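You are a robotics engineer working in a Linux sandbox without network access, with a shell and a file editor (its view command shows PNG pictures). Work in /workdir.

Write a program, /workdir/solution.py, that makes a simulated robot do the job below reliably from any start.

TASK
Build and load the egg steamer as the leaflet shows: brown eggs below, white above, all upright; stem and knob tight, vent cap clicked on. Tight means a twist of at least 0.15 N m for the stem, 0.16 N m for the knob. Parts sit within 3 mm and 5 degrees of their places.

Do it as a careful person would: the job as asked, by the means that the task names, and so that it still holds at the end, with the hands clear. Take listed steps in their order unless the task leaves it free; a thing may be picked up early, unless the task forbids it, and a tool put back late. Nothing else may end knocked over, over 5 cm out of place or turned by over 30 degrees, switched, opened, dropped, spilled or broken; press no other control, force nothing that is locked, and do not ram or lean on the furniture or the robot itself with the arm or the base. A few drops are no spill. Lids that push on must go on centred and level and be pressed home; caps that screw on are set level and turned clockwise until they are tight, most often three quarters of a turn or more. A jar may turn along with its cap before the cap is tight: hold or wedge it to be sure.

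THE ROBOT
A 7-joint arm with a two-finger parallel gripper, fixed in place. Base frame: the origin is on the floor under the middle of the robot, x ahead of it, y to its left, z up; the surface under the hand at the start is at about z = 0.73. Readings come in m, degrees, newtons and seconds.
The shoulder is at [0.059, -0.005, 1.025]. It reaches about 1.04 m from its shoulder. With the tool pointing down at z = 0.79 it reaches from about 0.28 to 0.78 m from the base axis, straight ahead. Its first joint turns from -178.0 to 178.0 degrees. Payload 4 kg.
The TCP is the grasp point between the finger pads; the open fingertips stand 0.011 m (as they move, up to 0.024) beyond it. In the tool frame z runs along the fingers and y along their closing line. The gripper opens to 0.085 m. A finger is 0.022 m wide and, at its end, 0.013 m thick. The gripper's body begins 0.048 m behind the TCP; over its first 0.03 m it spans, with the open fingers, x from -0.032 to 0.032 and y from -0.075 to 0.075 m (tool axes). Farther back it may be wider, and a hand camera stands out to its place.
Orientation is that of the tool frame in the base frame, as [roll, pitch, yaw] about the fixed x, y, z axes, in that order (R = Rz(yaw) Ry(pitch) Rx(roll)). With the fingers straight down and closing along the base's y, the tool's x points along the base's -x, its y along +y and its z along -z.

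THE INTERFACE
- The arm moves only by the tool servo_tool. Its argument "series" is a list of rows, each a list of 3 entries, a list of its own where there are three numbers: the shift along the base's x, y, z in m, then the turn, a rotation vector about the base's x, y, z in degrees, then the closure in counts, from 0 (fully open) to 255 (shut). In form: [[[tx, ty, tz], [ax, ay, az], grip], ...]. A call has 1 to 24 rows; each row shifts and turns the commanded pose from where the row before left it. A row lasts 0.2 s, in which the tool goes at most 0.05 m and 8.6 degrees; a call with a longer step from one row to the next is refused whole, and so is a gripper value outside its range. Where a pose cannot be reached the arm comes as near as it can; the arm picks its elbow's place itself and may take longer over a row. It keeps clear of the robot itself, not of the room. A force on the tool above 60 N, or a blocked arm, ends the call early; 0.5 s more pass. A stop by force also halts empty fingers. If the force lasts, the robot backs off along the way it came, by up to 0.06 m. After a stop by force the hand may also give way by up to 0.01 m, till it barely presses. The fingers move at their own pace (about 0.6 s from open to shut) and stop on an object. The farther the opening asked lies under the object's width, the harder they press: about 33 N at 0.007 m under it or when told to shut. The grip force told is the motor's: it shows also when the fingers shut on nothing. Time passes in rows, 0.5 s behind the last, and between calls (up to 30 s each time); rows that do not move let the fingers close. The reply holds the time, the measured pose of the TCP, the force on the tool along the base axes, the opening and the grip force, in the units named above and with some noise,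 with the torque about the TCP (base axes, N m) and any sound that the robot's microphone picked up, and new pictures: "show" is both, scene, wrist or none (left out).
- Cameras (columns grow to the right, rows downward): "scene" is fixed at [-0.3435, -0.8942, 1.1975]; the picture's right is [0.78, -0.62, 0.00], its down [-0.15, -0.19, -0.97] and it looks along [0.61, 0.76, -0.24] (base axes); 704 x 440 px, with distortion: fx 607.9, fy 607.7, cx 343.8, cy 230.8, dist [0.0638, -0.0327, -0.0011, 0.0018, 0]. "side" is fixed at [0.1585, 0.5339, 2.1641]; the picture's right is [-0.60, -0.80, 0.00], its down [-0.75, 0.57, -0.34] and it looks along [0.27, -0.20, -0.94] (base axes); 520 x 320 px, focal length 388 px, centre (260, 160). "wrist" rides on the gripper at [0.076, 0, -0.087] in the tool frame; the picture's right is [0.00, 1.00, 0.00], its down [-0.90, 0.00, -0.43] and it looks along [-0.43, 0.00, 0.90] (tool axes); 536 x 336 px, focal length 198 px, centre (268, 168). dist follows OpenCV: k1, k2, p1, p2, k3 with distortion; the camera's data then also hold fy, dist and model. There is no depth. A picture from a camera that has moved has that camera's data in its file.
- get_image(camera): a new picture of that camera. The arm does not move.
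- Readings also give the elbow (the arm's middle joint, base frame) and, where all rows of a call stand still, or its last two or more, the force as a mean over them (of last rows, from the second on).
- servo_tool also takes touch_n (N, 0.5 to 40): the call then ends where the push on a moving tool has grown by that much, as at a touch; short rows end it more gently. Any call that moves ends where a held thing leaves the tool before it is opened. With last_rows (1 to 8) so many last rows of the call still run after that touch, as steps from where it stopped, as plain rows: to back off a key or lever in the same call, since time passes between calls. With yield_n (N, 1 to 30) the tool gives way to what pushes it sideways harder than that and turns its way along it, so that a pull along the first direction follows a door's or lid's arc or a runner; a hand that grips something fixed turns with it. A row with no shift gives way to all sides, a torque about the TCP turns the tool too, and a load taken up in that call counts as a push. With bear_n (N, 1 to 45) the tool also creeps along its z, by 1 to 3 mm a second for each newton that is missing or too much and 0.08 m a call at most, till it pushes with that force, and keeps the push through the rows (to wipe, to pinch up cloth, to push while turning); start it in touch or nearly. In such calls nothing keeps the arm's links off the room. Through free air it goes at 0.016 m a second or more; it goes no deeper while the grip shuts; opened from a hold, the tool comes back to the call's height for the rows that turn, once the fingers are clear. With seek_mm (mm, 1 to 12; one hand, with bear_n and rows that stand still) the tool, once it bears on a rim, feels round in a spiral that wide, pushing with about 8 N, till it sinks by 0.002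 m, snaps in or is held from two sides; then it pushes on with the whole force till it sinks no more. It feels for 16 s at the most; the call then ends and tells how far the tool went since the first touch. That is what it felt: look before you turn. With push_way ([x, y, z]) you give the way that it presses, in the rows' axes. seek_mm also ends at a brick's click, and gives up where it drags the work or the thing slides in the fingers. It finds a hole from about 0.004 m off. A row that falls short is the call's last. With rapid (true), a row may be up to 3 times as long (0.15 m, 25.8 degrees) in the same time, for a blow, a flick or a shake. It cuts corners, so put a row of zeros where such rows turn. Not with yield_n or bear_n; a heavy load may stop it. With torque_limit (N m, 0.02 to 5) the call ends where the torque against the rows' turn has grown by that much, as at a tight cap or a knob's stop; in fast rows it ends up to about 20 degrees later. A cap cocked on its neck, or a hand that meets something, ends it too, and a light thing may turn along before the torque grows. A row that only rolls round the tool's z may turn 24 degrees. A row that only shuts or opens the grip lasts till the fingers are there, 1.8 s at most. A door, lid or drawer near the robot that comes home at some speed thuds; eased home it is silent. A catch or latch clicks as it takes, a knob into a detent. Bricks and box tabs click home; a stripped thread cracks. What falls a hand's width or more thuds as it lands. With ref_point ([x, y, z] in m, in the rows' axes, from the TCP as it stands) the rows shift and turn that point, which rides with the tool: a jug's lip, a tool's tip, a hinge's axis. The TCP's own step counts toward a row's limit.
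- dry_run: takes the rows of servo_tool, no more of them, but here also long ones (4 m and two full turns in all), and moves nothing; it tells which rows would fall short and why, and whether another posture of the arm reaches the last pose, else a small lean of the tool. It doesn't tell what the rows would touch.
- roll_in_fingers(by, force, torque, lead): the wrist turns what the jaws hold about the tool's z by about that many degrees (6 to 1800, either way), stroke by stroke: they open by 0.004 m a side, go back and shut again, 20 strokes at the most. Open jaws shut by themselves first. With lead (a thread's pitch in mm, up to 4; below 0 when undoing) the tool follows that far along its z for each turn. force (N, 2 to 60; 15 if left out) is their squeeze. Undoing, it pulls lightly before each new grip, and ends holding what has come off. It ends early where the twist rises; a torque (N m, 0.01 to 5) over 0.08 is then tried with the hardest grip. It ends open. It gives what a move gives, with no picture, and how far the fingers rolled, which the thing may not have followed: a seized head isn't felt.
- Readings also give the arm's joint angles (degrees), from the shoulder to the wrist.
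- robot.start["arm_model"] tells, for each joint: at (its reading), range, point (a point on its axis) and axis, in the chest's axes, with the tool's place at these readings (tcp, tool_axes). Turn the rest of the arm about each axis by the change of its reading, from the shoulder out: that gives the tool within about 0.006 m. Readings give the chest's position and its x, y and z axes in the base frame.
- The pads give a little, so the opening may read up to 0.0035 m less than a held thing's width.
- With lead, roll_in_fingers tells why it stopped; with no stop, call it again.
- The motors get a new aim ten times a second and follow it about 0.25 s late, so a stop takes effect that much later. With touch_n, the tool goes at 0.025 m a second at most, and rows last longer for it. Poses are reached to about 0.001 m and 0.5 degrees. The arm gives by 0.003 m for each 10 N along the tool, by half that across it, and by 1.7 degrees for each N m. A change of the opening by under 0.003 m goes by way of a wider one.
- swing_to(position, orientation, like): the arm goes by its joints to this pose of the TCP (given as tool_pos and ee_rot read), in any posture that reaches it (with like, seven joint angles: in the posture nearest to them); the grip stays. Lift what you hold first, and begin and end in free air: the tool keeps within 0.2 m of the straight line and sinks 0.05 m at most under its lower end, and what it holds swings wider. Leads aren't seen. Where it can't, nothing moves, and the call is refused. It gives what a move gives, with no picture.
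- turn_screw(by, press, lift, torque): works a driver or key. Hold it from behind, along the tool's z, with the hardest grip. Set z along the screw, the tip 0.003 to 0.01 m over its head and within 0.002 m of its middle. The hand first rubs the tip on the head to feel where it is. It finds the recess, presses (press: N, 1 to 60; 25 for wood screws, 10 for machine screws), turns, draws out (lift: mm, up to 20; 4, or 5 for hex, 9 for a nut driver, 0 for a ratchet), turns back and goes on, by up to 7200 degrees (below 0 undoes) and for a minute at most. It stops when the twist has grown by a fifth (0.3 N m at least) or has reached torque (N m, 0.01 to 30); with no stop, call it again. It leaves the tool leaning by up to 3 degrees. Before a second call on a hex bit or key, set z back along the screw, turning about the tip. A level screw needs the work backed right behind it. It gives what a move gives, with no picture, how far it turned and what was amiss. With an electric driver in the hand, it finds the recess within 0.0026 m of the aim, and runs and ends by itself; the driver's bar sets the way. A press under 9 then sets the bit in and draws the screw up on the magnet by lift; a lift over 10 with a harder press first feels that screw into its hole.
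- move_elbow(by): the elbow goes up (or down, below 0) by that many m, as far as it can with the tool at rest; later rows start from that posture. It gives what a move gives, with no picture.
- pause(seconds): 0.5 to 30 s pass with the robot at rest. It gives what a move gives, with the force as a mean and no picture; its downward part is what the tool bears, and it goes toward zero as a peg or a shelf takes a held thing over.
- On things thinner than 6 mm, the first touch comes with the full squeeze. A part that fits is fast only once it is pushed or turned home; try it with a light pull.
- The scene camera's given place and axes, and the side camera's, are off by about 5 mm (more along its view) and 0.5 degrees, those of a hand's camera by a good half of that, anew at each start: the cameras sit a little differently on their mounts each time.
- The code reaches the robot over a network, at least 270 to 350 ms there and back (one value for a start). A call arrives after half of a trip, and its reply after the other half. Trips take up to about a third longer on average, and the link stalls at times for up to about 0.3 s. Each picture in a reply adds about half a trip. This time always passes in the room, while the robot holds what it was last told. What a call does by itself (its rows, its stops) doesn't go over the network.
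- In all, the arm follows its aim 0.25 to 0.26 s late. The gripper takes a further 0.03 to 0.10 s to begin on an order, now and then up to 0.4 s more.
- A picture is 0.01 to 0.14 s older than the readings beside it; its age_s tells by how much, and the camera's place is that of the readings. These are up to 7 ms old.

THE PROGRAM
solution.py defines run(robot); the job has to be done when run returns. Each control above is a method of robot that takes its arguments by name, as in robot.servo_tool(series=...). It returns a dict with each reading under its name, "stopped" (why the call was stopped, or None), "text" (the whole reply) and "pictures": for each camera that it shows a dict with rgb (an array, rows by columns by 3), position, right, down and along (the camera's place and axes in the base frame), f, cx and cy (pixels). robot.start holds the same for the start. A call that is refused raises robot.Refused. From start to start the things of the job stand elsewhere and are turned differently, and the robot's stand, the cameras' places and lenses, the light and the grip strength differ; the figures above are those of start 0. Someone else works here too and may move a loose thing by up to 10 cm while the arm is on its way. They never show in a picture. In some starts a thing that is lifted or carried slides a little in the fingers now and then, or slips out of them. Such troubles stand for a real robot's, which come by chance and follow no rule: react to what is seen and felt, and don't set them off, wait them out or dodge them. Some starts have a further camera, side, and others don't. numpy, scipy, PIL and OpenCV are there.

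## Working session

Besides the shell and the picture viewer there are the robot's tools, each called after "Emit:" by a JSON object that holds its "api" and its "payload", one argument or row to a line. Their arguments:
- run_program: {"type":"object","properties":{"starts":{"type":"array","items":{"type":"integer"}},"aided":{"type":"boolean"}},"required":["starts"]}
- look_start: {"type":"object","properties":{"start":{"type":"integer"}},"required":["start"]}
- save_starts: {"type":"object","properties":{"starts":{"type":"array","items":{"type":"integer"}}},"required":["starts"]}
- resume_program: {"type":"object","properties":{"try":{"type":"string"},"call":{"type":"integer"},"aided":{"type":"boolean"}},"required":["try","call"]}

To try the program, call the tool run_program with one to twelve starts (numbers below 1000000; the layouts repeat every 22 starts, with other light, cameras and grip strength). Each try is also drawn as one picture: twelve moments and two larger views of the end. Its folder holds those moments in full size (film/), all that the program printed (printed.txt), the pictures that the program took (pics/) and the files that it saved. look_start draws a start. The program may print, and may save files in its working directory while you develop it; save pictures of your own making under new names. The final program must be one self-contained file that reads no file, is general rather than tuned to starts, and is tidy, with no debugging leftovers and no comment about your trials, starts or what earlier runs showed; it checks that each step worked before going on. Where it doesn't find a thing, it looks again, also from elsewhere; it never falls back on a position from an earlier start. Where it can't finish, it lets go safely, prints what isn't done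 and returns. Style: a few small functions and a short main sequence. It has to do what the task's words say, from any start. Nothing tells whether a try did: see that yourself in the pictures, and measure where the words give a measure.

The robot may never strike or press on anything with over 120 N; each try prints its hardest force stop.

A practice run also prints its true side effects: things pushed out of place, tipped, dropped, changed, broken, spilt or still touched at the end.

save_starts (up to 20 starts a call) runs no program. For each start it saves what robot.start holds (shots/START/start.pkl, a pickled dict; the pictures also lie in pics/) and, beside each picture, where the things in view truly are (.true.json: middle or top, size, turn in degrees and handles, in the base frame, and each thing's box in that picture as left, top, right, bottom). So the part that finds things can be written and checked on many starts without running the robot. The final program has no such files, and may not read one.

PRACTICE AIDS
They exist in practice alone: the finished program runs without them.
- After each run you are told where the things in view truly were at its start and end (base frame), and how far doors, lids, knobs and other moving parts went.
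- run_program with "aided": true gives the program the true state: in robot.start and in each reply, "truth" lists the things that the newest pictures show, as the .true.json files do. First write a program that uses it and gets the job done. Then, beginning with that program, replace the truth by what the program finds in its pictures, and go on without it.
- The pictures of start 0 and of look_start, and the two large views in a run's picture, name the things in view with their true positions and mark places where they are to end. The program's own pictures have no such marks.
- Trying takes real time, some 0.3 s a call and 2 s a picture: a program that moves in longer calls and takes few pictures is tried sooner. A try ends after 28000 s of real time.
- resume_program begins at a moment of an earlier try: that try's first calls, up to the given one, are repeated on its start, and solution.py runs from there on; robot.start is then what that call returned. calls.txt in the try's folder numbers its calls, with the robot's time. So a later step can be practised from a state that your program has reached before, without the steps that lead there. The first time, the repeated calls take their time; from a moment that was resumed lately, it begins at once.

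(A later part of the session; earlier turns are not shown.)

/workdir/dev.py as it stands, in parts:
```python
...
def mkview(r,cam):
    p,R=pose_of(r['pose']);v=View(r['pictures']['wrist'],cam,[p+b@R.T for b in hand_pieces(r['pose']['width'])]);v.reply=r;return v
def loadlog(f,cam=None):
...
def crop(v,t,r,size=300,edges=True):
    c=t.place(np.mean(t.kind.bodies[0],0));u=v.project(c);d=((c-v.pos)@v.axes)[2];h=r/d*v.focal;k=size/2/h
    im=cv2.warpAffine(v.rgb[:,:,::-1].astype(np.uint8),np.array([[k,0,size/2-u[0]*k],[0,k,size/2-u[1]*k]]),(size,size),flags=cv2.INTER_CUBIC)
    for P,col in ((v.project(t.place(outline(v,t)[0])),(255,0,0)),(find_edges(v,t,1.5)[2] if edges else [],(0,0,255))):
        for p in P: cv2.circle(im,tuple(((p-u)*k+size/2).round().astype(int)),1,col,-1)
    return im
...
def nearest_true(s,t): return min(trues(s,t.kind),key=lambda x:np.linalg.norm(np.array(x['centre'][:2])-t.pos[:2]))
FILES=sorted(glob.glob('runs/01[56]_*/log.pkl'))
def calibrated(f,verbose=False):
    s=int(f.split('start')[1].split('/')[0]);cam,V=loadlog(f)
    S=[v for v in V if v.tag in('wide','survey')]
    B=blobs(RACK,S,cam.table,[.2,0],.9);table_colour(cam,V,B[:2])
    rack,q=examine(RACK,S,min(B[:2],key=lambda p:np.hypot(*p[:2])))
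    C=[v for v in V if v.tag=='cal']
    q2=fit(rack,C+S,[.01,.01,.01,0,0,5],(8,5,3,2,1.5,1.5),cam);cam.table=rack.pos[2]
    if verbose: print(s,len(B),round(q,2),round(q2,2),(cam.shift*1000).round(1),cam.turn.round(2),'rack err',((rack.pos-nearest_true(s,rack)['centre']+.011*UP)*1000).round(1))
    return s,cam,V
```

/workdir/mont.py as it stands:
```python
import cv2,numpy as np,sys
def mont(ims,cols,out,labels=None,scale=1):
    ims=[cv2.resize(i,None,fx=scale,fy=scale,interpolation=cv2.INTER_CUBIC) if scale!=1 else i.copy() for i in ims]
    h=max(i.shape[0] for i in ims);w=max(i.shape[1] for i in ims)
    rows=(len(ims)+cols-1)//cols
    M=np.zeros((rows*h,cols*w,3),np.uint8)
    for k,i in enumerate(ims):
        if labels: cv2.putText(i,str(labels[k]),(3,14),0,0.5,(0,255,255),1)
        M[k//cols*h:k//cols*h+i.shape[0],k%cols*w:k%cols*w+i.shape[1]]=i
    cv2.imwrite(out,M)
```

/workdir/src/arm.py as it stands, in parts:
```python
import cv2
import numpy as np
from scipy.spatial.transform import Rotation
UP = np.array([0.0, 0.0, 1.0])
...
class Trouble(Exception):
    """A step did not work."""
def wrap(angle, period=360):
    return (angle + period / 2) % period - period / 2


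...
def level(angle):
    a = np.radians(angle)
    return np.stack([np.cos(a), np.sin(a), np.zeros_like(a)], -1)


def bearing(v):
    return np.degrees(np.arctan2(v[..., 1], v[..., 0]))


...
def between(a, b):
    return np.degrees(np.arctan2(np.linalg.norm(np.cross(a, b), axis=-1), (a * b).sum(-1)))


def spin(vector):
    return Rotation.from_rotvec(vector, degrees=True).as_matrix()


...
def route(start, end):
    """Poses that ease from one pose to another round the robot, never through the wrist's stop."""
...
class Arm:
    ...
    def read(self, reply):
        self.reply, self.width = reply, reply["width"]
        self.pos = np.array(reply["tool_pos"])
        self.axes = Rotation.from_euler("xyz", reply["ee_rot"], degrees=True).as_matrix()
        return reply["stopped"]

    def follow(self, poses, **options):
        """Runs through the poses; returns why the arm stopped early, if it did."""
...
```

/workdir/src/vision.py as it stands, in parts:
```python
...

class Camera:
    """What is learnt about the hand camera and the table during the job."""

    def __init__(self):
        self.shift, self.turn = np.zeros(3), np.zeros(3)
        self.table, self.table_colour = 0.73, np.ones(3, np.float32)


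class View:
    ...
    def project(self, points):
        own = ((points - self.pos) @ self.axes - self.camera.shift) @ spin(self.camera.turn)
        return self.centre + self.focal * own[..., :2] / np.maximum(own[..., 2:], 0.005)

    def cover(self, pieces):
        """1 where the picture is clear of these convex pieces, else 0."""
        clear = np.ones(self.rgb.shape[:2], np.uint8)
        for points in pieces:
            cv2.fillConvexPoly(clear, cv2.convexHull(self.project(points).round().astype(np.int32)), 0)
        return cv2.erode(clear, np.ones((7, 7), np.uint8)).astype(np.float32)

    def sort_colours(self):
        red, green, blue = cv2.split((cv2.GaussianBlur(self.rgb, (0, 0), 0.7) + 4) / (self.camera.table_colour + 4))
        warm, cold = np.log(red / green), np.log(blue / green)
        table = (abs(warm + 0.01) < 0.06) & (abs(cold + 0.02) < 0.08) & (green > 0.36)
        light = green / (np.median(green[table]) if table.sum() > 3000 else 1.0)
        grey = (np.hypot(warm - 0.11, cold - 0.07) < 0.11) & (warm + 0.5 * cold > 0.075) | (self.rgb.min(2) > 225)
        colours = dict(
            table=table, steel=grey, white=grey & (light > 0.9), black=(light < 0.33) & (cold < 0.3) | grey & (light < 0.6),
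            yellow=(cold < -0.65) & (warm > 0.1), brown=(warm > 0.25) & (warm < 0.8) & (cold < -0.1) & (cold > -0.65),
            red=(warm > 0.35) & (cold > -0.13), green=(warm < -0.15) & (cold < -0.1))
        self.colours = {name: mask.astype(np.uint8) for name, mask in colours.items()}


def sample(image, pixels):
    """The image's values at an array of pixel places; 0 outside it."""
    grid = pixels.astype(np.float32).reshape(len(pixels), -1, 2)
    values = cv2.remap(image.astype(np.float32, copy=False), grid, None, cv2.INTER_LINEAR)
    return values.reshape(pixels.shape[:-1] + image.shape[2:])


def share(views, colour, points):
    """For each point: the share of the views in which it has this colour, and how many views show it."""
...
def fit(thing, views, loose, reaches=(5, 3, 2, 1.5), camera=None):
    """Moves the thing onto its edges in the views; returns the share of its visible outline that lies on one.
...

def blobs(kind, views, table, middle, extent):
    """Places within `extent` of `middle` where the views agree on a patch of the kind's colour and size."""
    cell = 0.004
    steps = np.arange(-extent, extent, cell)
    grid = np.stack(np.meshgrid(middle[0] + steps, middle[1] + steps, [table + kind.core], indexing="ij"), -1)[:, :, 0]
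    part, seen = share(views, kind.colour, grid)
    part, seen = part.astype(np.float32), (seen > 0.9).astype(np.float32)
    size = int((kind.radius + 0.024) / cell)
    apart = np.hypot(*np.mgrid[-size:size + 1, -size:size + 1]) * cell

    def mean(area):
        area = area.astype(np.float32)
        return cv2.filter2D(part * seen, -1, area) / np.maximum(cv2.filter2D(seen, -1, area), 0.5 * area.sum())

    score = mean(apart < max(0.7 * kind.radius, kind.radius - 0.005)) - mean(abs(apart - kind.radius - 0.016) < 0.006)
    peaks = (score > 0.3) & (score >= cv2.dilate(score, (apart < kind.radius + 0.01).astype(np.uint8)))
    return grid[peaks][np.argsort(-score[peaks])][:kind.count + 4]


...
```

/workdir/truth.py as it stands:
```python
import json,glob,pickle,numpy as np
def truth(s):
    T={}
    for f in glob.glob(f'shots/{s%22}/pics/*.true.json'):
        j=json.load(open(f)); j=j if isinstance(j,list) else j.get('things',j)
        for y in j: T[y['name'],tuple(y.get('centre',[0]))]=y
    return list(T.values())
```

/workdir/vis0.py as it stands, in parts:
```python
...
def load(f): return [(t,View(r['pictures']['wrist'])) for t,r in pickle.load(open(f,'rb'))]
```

View /workdir/v/a.png

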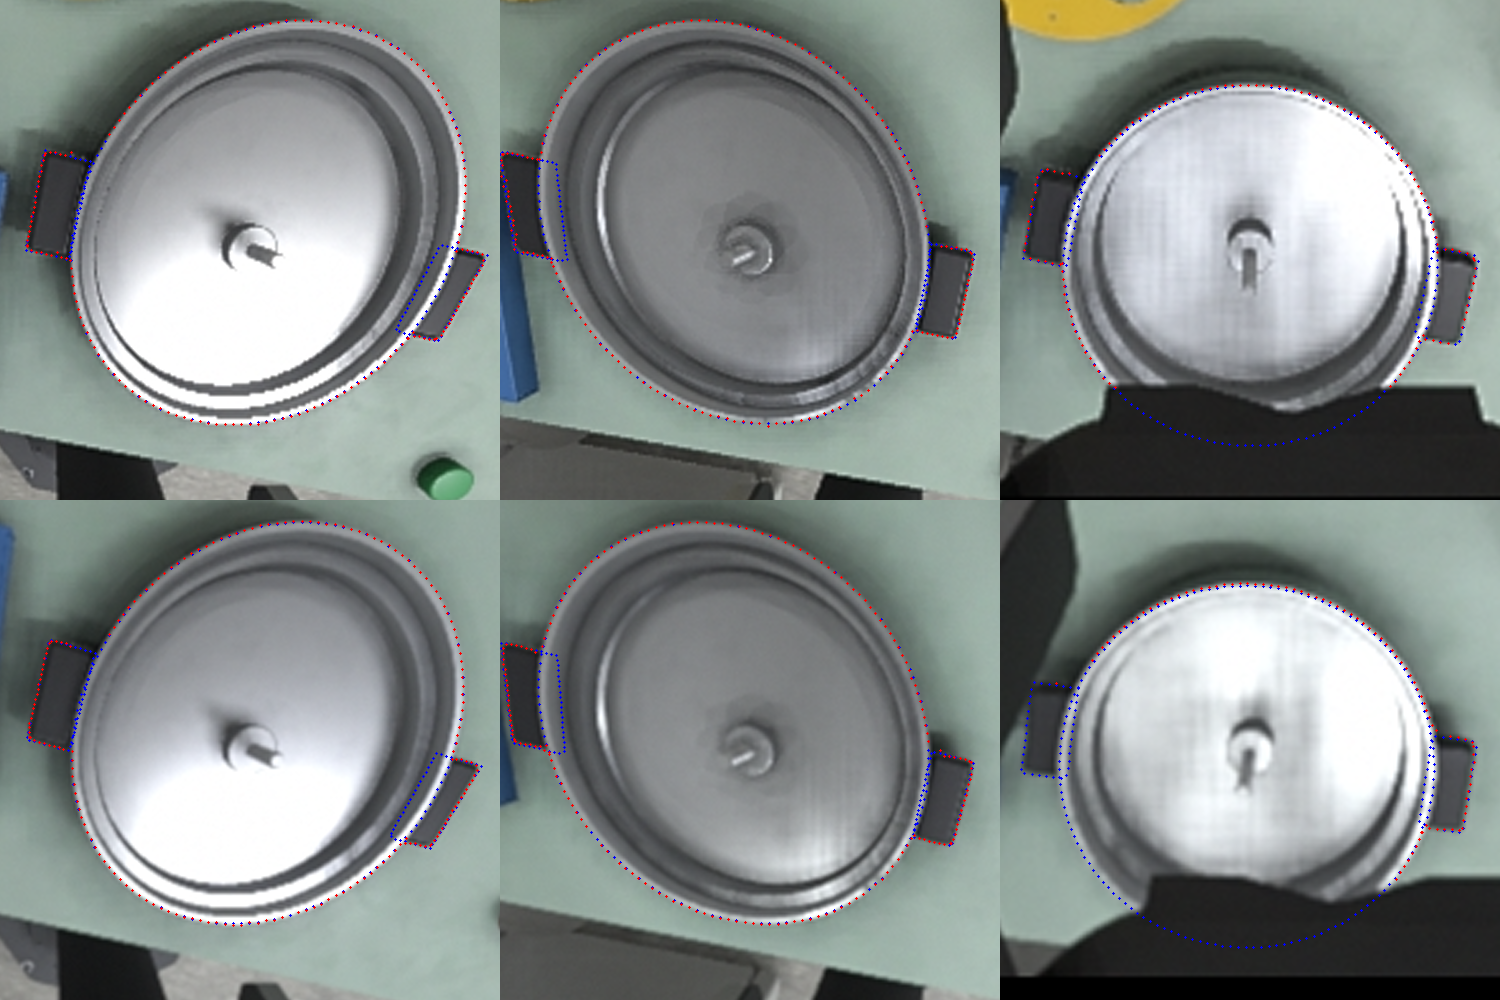

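```bash
cd /workdir && cat > src/shapes.py <<'E'


# ---------------------------------------------------------------- the parts and the hand

def lathe(*profile, at=(0, 0, 0)):
    """Points on a round body, from the (radius, height) pairs of its profile."""
    ring = level(np.arange(0, 360, 7.5))
    return np.vstack([radius * ring + height * UP + at for radius, height in profile])


def box(xs, ys, zs):
    return np.array([[x, y, z] for x in xs for y in ys for z in zs])


@dataclass(eq=False)
class Kind:
    """A kind of part. Heights are over its foot; an egg's are over its widest ring."""
    name: str
    colour: str
    count: int
    patch: tuple        # radius and height over the table of the patch of that colour
    bodies: list        # the convex pieces whose outline is seen
    bulk: list          # what the hand must keep clear of: radius, bottom, top, rounding
    grip: tuple = ()    # width, height of the grasp, lowest height of the fingertips
    holes: list = ()
    period: int = 0     # the turn after which it looks the same, if it isn't round


HOLES = [0.054 * level(angle) + 0.003 * UP for angle in (45.0, 135.0, 225.0, 315.0)]
EGG = lathe(*[(np.cos(a) * (0.0214 - 0.0018 * np.sin(a)), 0.0023 + 0.028 * np.sin(a))
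              for a in np.radians(np.linspace(-90, 90, 25))])
HANDLES = [box((side * 0.098, side * 0.1215), (-0.0244, 0.0244), (0.021, 0.026)) for side in (1, -1)]
PAN = Kind("pan", "steel", 1, (0.1, 0.03), [lathe((0.08, 0), (0.0999, 0.0342))] + HANDLES,
           [(0.1, 0, 0.035, 0)], period=180)
RACK = Kind("rack", "yellow", 2, (0.084, 0.003), [lathe((0.084, 0.003))], [(0.013, 0, 0.022, 0)],
            (0.026, 0.015, 0.005), [lathe((0.0184, 0), at=hole) for hole in HOLES], 90)
STEM = Kind("stem", "black", 1, (0.011, 0.022), [lathe((0.0105, 0.001), (0.0105, 0.045))],
            [(0.011, 0, 0.045, 0), (0.004, 0, 0.078, 0)], (0.022, 0.031, 0.008))
KNOB = Kind("knob", "red", 1, (0.014, 0.011), [lathe((0.0137, 0.001), (0.0137, 0.0195))],
            [(0.014, 0, 0.021, 0)], (0.028, 0.013, 0.004))
CAP = Kind("vent cap", "green", 1, (0.015, 0.008), [lathe((0.0151, 0.001), (0.0151, 0.0135))],
           [(0.015, 0, 0.015, 0)], (0.03, 0.01, 0.003))
DOME = Kind("dome", "black", 1, (0.015, 0.142), [lathe((0.0156, 0.13), (0.0156, 0.152))],
            [(0.093, -0.1, 0.13, 0.04), (0.016, 0, 0.16, 0)], (0.0314, 0.144, 0.134))
BROWN, WHITE = EGGS = [Kind(f"{colour} egg", colour, 4, (0.0215, 0.028), [EGG], [(0.022, -0.026, 0.031, 0.021)],
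                            (0.0426, 0, -0.0105)) for colour in ("brown", "white")]
KINDS = (RACK, PAN, DOME, STEM, KNOB, CAP, BROWN, WHITE)


@dataclass(eq=False)
class Thing:
    kind: Kind
    pos: np.ndarray
    axes: np.ndarray
    built: bool = False

    def place(self, points):
        return self.pos + points @ self.axes.T

    def tilt(self):
        return between(self.axes[:, 2], UP)

    def gap(self, points):
        """How far the points are from this thing."""
        own = (points - self.pos) @ self.axes
        out, height = np.hypot(own[..., 0], own[..., 1]), own[..., 2]
        gaps = [np.hypot(np.maximum(out - radius + rounding, 0),
                         np.maximum(abs(height - (top + bottom) / 2) - (top - bottom) / 2 + rounding, 0)) - rounding
                for radius, bottom, top, rounding in self.kind.bulk]
        if self.kind is PAN:
            gaps.append(np.linalg.norm(np.maximum(abs(own) - [0.122, 0.025, 0.028], 0), axis=-1))
        return np.min(gaps, 0)


def fingertip(width):
    """How far the fingertips stand beyond the TCP at this opening."""
    return np.sqrt(0.057**2 - (width / 2 - 0.0052) ** 2) - 0.0325


def finger_pieces(width):
    """The fingers and the palm as convex pieces in the tool's frame."""
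    tip, half = fingertip(width), width / 2
    pieces = [box((-0.028, 0.028), (-0.045, 0.045), (-0.066, -0.078))]
    for side in (1, -1):
        pad = box((-0.011, 0.011), (side * half, side * (half + 0.013)), (tip, tip - 0.038))
        knuckle = box((-0.014, 0.014), (side * half, side * (half + 0.03)), (tip - 0.047,))
        root = box((-0.02, 0.02), (side * 0.01, side * (0.06 + width / 5.5)), (-0.06,))
        pieces += [pad, np.vstack([pad[1::2], knuckle, root])]
    return pieces


def hand_points(width):
    """Points all over the gripper, its camera and the wrist, in the tool's frame."""
    pieces = finger_pieces(width) + [box((-0.032, 0.032), (-0.04, 0.04), (-0.05, -0.09)),
                                     box((0.03, 0.095), (-0.045, 0.045), (-0.078, -0.115)),
                                     box((-0.04, 0.04), (-0.04, 0.04), (-0.09, -0.2))]
    points = np.vstack([(a + (b - a) * part) for piece in pieces for a in piece for b in piece for part in (0.25, 0.5)])
    return points[np.unique((points / 0.008).round(), axis=0, return_index=True)[1]]


def grasp_point(thing, axes):
    """Where the TCP goes so that the pads hold the thing and their tips stay over what it stands on."""
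    width, height, floor = thing.kind.grip
    slant = np.radians(min(max(between(axes[:, 2], -UP), between(axes[:, 2], -thing.axes[:, 2])), 40))
    depth = min(0.015, (height - floor - 0.011 * np.sin(slant)) / np.cos(slant))
    return thing.place(height * UP) - axes[:, 2] * (fingertip(width) - depth)
E
python3 - <<'E'
s=open('src/vision.py').read()
s=s.replace("            table=table, steel=grey,","            flat=table | (cold < -0.65) | (cold > 0.25) & (warm < -0.15) & (warm > -0.6),\n            steel=grey,")
s=s.replace('''    def sort_colours(self):''','''    def past(self, thing):
        """This view without what the thing hides."""
        view = copy(self)
        view.clear = self.clear * self.cover([thing.place(piece) for piece in thing.kind.bodies])
        return view

    def shows(self, thing):
        return sample(self.clear, self.project(thing.place(thing.kind.bodies[0]))).mean() > 0.4

    def sort_colours(self):''')
s=s[:s.index("def blobs(")]+'''def blobs(kind, views, middle, extent):
    """Places within `extent` of `middle` where the views agree on a patch of the kind's colour and size."""
    cell, (radius, height) = 0.004, kind.patch
    steps = np.arange(-extent, extent, cell)
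    grid = np.stack(np.meshgrid(middle[0] + steps, middle[1] + steps, views[0].camera.table + height), -1)[:, :, 0]
    part, seen = share(views, kind.colour, grid)
    part, seen = part.astype(np.float32), (seen > 0.9).astype(np.float32)
    size = int((radius + 0.024) / cell)
    apart = np.hypot(*np.mgrid[-size:size + 1, -size:size + 1]) * cell

    def mean(area):
        area = area.astype(np.float32)
        return cv2.filter2D(part * seen, -1, area) / np.maximum(cv2.filter2D(seen, -1, area), 0.5 * area.sum())

    score = mean(apart < max(0.7 * radius, radius - 0.005)) - mean(abs(apart - radius - 0.016) < 0.006)
    peaks = (score > 0.25) & (score >= cv2.dilate(score, (apart < radius + 0.01).astype(np.uint8)))
    return grid[peaks][np.argsort(-score[peaks])][:40 if kind.colour == "black" else kind.count + 6]


def looseness(kind, shift=0.01, turn=10):
    """How far a thing that stands on something may be off: along x, y, z and about them."""
    if kind in EGGS:
        return [shift, shift, 0.004, turn, turn, turn]
    return [shift, shift, 0.001, 0, 0, turn if kind.period else 0]


def examine(kind, views, spot):
    """How well a thing of this kind explains the patch at `spot`, and that thing."""
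    foot = spot if kind in EGGS else spot - kind.patch[1] * UP
    guesses = [Thing(kind, foot, spin(turn * UP)) for turn in np.arange(0.0, kind.period or 1, 15)]
    views = sorted((view for view in views if view.shows(guesses[0])), key=lambda v: np.linalg.norm(v.pos - spot))[:5]
    if not views:
        return 0.0, None
    fits = [fit(guess, views, looseness(kind)) for guess in guesses]
    if kind in EGGS and (fits[0] < 0.75 or guesses[0].tilt() > 12):
        guesses += [Thing(kind, spot - 0.006 * UP, spin(90 * level(a))) for a in np.arange(0.0, 360.0, 60.0)]
        fits += [fit(guess, views, looseness(kind, turn=20)) for guess in guesses[1:]]
    return max(fits), guesses[np.argmax(fits)]


def search(kind, views, known, middle=(0.2, 0.0), extent=0.9):
    """Things of this kind that the views show besides the known ones, the surest first."""
    found = []
    trials = [examine(kind, views, spot) for spot in blobs(kind, views, middle, extent)]
    for quality, thing in sorted(trials, key=lambda trial: -trial[0]):
        if quality > (SEEN - 0.1 if kind is PAN else SEEN):
            centre = thing.place(kind.bodies[0].mean(0))
            if all(other.gap(centre) > 0.002 for other in known + found):
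                found.append(thing)
    return found
'''
s=s.replace("class Camera:","SEEN = 0.5  # the least share of its outline that must fit for a thing to count as seen\n\n\nclass Camera:")
open('src/vision.py','w').write(s)
s=open('src/arm.py').read()
s=s.replace("import cv2\n",'''"""Builds and loads the egg steamer, guided by the hand camera and by touch."""
from copy import copy
from dataclasses import dataclass

import cv2
''')
s+='''
    def fingers(self, width):
        self.grip = int(np.clip((0.0853 - width) / 0.000334, 0, 255))
        self.follow([(self.pos, self.axes)])

    def settle(self, target, point=np.zeros(3)):
        """Brings a point that rides with the tool closely onto the target."""
        for gain in (1.0, 0.8, 0.7, 0.6, 0.6, 0.6, 0.6):
            miss = target - self.pos - self.axes @ point
            if np.linalg.norm(miss * [1, 1, 0.4]) < 0.0004:
                return
            if self.follow(route((self.pos, self.axes), (self.pos + gain * miss, self.axes))):
                raise Trouble(f"the arm was stopped: {self.reply['stopped']}")

    def feel(self, pos, touch, step=0.004):
        """Goes straight toward `pos`; tells whether a touch ended that."""
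        count = int(np.linalg.norm(pos - self.pos) / step) + 1
        return bool(self.follow([(p, self.axes) for p in np.linspace(self.pos, pos, count + 1)[1:]], touch_n=touch))

    def force(self):
        """The mean upward force on the tool at rest."""
        self.read(self.robot.pause(seconds=1.5))
        return self.reply["contact_force"][2]
'''
open('src/arm.py','w').write(s)
s=open('dev.py').read()
s=s.replace("hand_pieces","finger_pieces").replace("blobs(RACK,S,cam.table,[.2,0],.9)","blobs(RACK,S,[.2,0],.9)").replace("rack,q=examine","q,rack=examine")
open('dev.py','w').write(s)
E
cat > t6.py <<'E'
from dev import *
for f in FILES:
    s,cam,V=calibrated(f);S=[v for v in V if v.tag in('wide','survey')][:];t0=time.time();out=[];known=[]
    for kind in KINDS:
        T=search(kind,S,known);known+=T[:kind.count];e=[];a=[]
        for t in T[:kind.count]:
            x=nearest_true(s,t);e.append(np.linalg.norm(t.pos[:2]-x['centre'][:2]))
            a.append(abs(t.tilt()-x['tilt']) if kind in EGGS else abs(wrap(bearing(t.axes[:,0])-x['yaw'],kind.period)) if kind.period else 0)
        out.append(f"{kind.name[:5]}{'' if len(T)==kind.count else '!!%d'%len(T)} "+(f"e{max(e)*1000:.1f}"+(f" a{max(a):.0f}" if max(a) else '') if T else ''))
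    print(s,' | '.join(out),'%.0fs'%(time.time()-t0))
E
time python3 t6.py; grep -h -m3 "mean force" -r runs/009_start18/printed.txt | cut -c1-420 | head -3
```

```text
23 rack e0.7 a0 | pan e1.2 a0 | dome e0.6 | stem e0.7 | knob e0.8 | vent  e1.2 | brown!!5 e1.2 a6 | white e1.4 a7 15s
22 rack e1.1 a0 | pan e1.3 a0 | dome e0.7 | stem e1.8 | knob e0.7 | vent  e1.3 | brown e0.8 a4 | white e1.2 a5 13s
24 rack e0.5 a0 | pan e0.4 a0 | dome e0.4 | stem e0.9 | knob e1.0 | vent  e0.8 | brown e1.5 a4 | white e0.7 a5 13s
27 rack e0.4 a0 | pan e0.9 a1 | dome e0.4 | stem e0.9 | knob e1.3 | vent  e1.2 | brown e0.5 a6 | white e1.2 a5 13s
28 rack e0.5 a0 | pan e1.0 a0 | dome e0.3 | stem e1.4 | knob e0.7 | vent  e0.9 | brown e0.9 a3 | white e0.5 a6 13s
29 rack e1.1 a0 | pan e1.7 a1 | dome e0.6 | stem e1.1 | knob e1.7 | vent  e1.5 | brown e0.8 a4 | white e1.9 a7 13s
32 rack e0.4 a0 | pan e0.5 a0 | dome e0.2 | stem e0.5 | knob e0.4 | vent !!0  | brown!!5 e0.8 a4 | white!!5 e0.7 a5 14s
35 rack e0.5 a0 | pan e0.4 a0 | dome e0.6 | stem e0.3 | knob e0.5 | vent  e0.7 | brown e0.3 a4 | white e0.3 a5 14s
36 rack e0.6 a0 | pan e0.2 a0 | dome e1.0 | stem e0.2 | knob e0.9 | vent  e0.5 | brown e1.7 a3 | white e0.9 a5 13s
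40 rack e0.6 a0 | pan e0.7 a0 | dome e0.8 | stem e0.7 | knob e0.4 | vent  e0.4 | brown e0.7 a5 | white e1.0 a7 13s
43 rack e0.7 a0 | pan e0.3 a0 | dome e0.2 | stem e1.0 | knob e0.7 | vent  e0.5 | brown e1.1 a7 | white e0.6 a7 12s
shut t 43.0 [0.6072, -0.1187, 0.8918] e [-0.8 -0.7  1.8] F [-0.1, 0.0, 0.2] M [0.34, 0.04, 0.08] w 0.0314 32.7 q [-15  42  -5  75   4  64  10] ['mean force: [-0.2, -0.25, 0.15]']
lifted t 45.4 [0.6085, -0.1181, 0.9611] e [ 0.5 -0.1  1.1] F [-0.5, -0.5, -2.6] M [-0.03, 0.0, -0.01] w 0.0314 32.6 q [-15  38  -5  68   3  74  10] ['mean force: [0.15, -0.13, -2.42]']
cap t 79.9 [0.4725, -0.1421, 0.7538] e [ 0.5 -0.1 -2.2] F [1.2, -0.1, 2.1] M [0.03, -0.02, 0.02] w 0.0296 32.9 q [-21  42  -2 109   3  29  16] ['mean force: [0.17, -0.03, 1.34]']
real	3m16.258s
user	3m16.257s
sys	0m4.789s
```

```bash
cd /workdir && python3 - <<'E'
from dev import *
L=pickle.load(open('runs/009_start18/log.pkl','rb'))
print(set(k for t,r in L for k in r['pose']))
I=[]
for f,kinds in(('runs/016_start32/log.pkl',(CAP,BROWN,WHITE)),('runs/015_start23/log.pkl',(BROWN,))):
  s,cam,V=calibrated(f);S=[v for v in V if v.tag in('wide','survey')]
  for kind in kinds:
    R=sorted([examine(kind,S,b) for b in blobs(kind,S,[.2,0],.9)],key=lambda x:-x[0])
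    q,t=R[0 if kind is CAP else 4];print(kind.name,q,t.pos,t.tilt())
    W=sorted((v for v in S if v.shows(t)),key=lambda v:np.linalg.norm(v.pos-t.pos))[:3];print(len(W))
    I+=[crop(v,t,.04,250) for v in W]
mont(I,6,'v/a.png')
E
grep -h -o "heard[^']*'" -r runs/*/printed.txt | sort | uniq -c; grep -h "rose to" runs/00[78]*/printed.txt | cut -c1-700 | head -2
```

```text
{'elbow', 'text', 'tool_pos', 'moment', "joints allow a turn about the tool's z of", 'finger_force', 'chest position', 't', 'joint angles', 'ee_rot', 'stopped', 'contact_force', 'stopped in row 10', 'stopped in row 11', 'truth', 'mean force', 'pictures', 'chest axes', 'width'}
vent cap 0.4981813633770362 [ 0.3187 -0.1158  0.7304] 0.0
3
brown egg 0.6133381205917247 [ 1.0561 -0.0341  0.7537] 74.17700502176442
1
white egg 0.5337575793767426 [-0.3308 -0.2428  0.7519] 95.51405357261655
1
brown egg 0.5005429391634155 [ 0.5113 -0.9013  0.7525] 98.32092815867139
1
      1 heard: pop'
      1 heard: snap'
roll t 210.2 [0.4877, 0.1312, 0.8158] e [0. 0. 0.] F [-0.7, 0.1, -0.4] M [-0.04, 0.02, 0.0] w 0.0325 0.1 q [ 20  36   4 104  -4  40 -23] ['mean force: [-0.3, 0.12, -0.27]', 'fingers rolled: 2.0', 'strokes: 2', 'stopped: the twist at the wrist rose to the torque asked for']
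```

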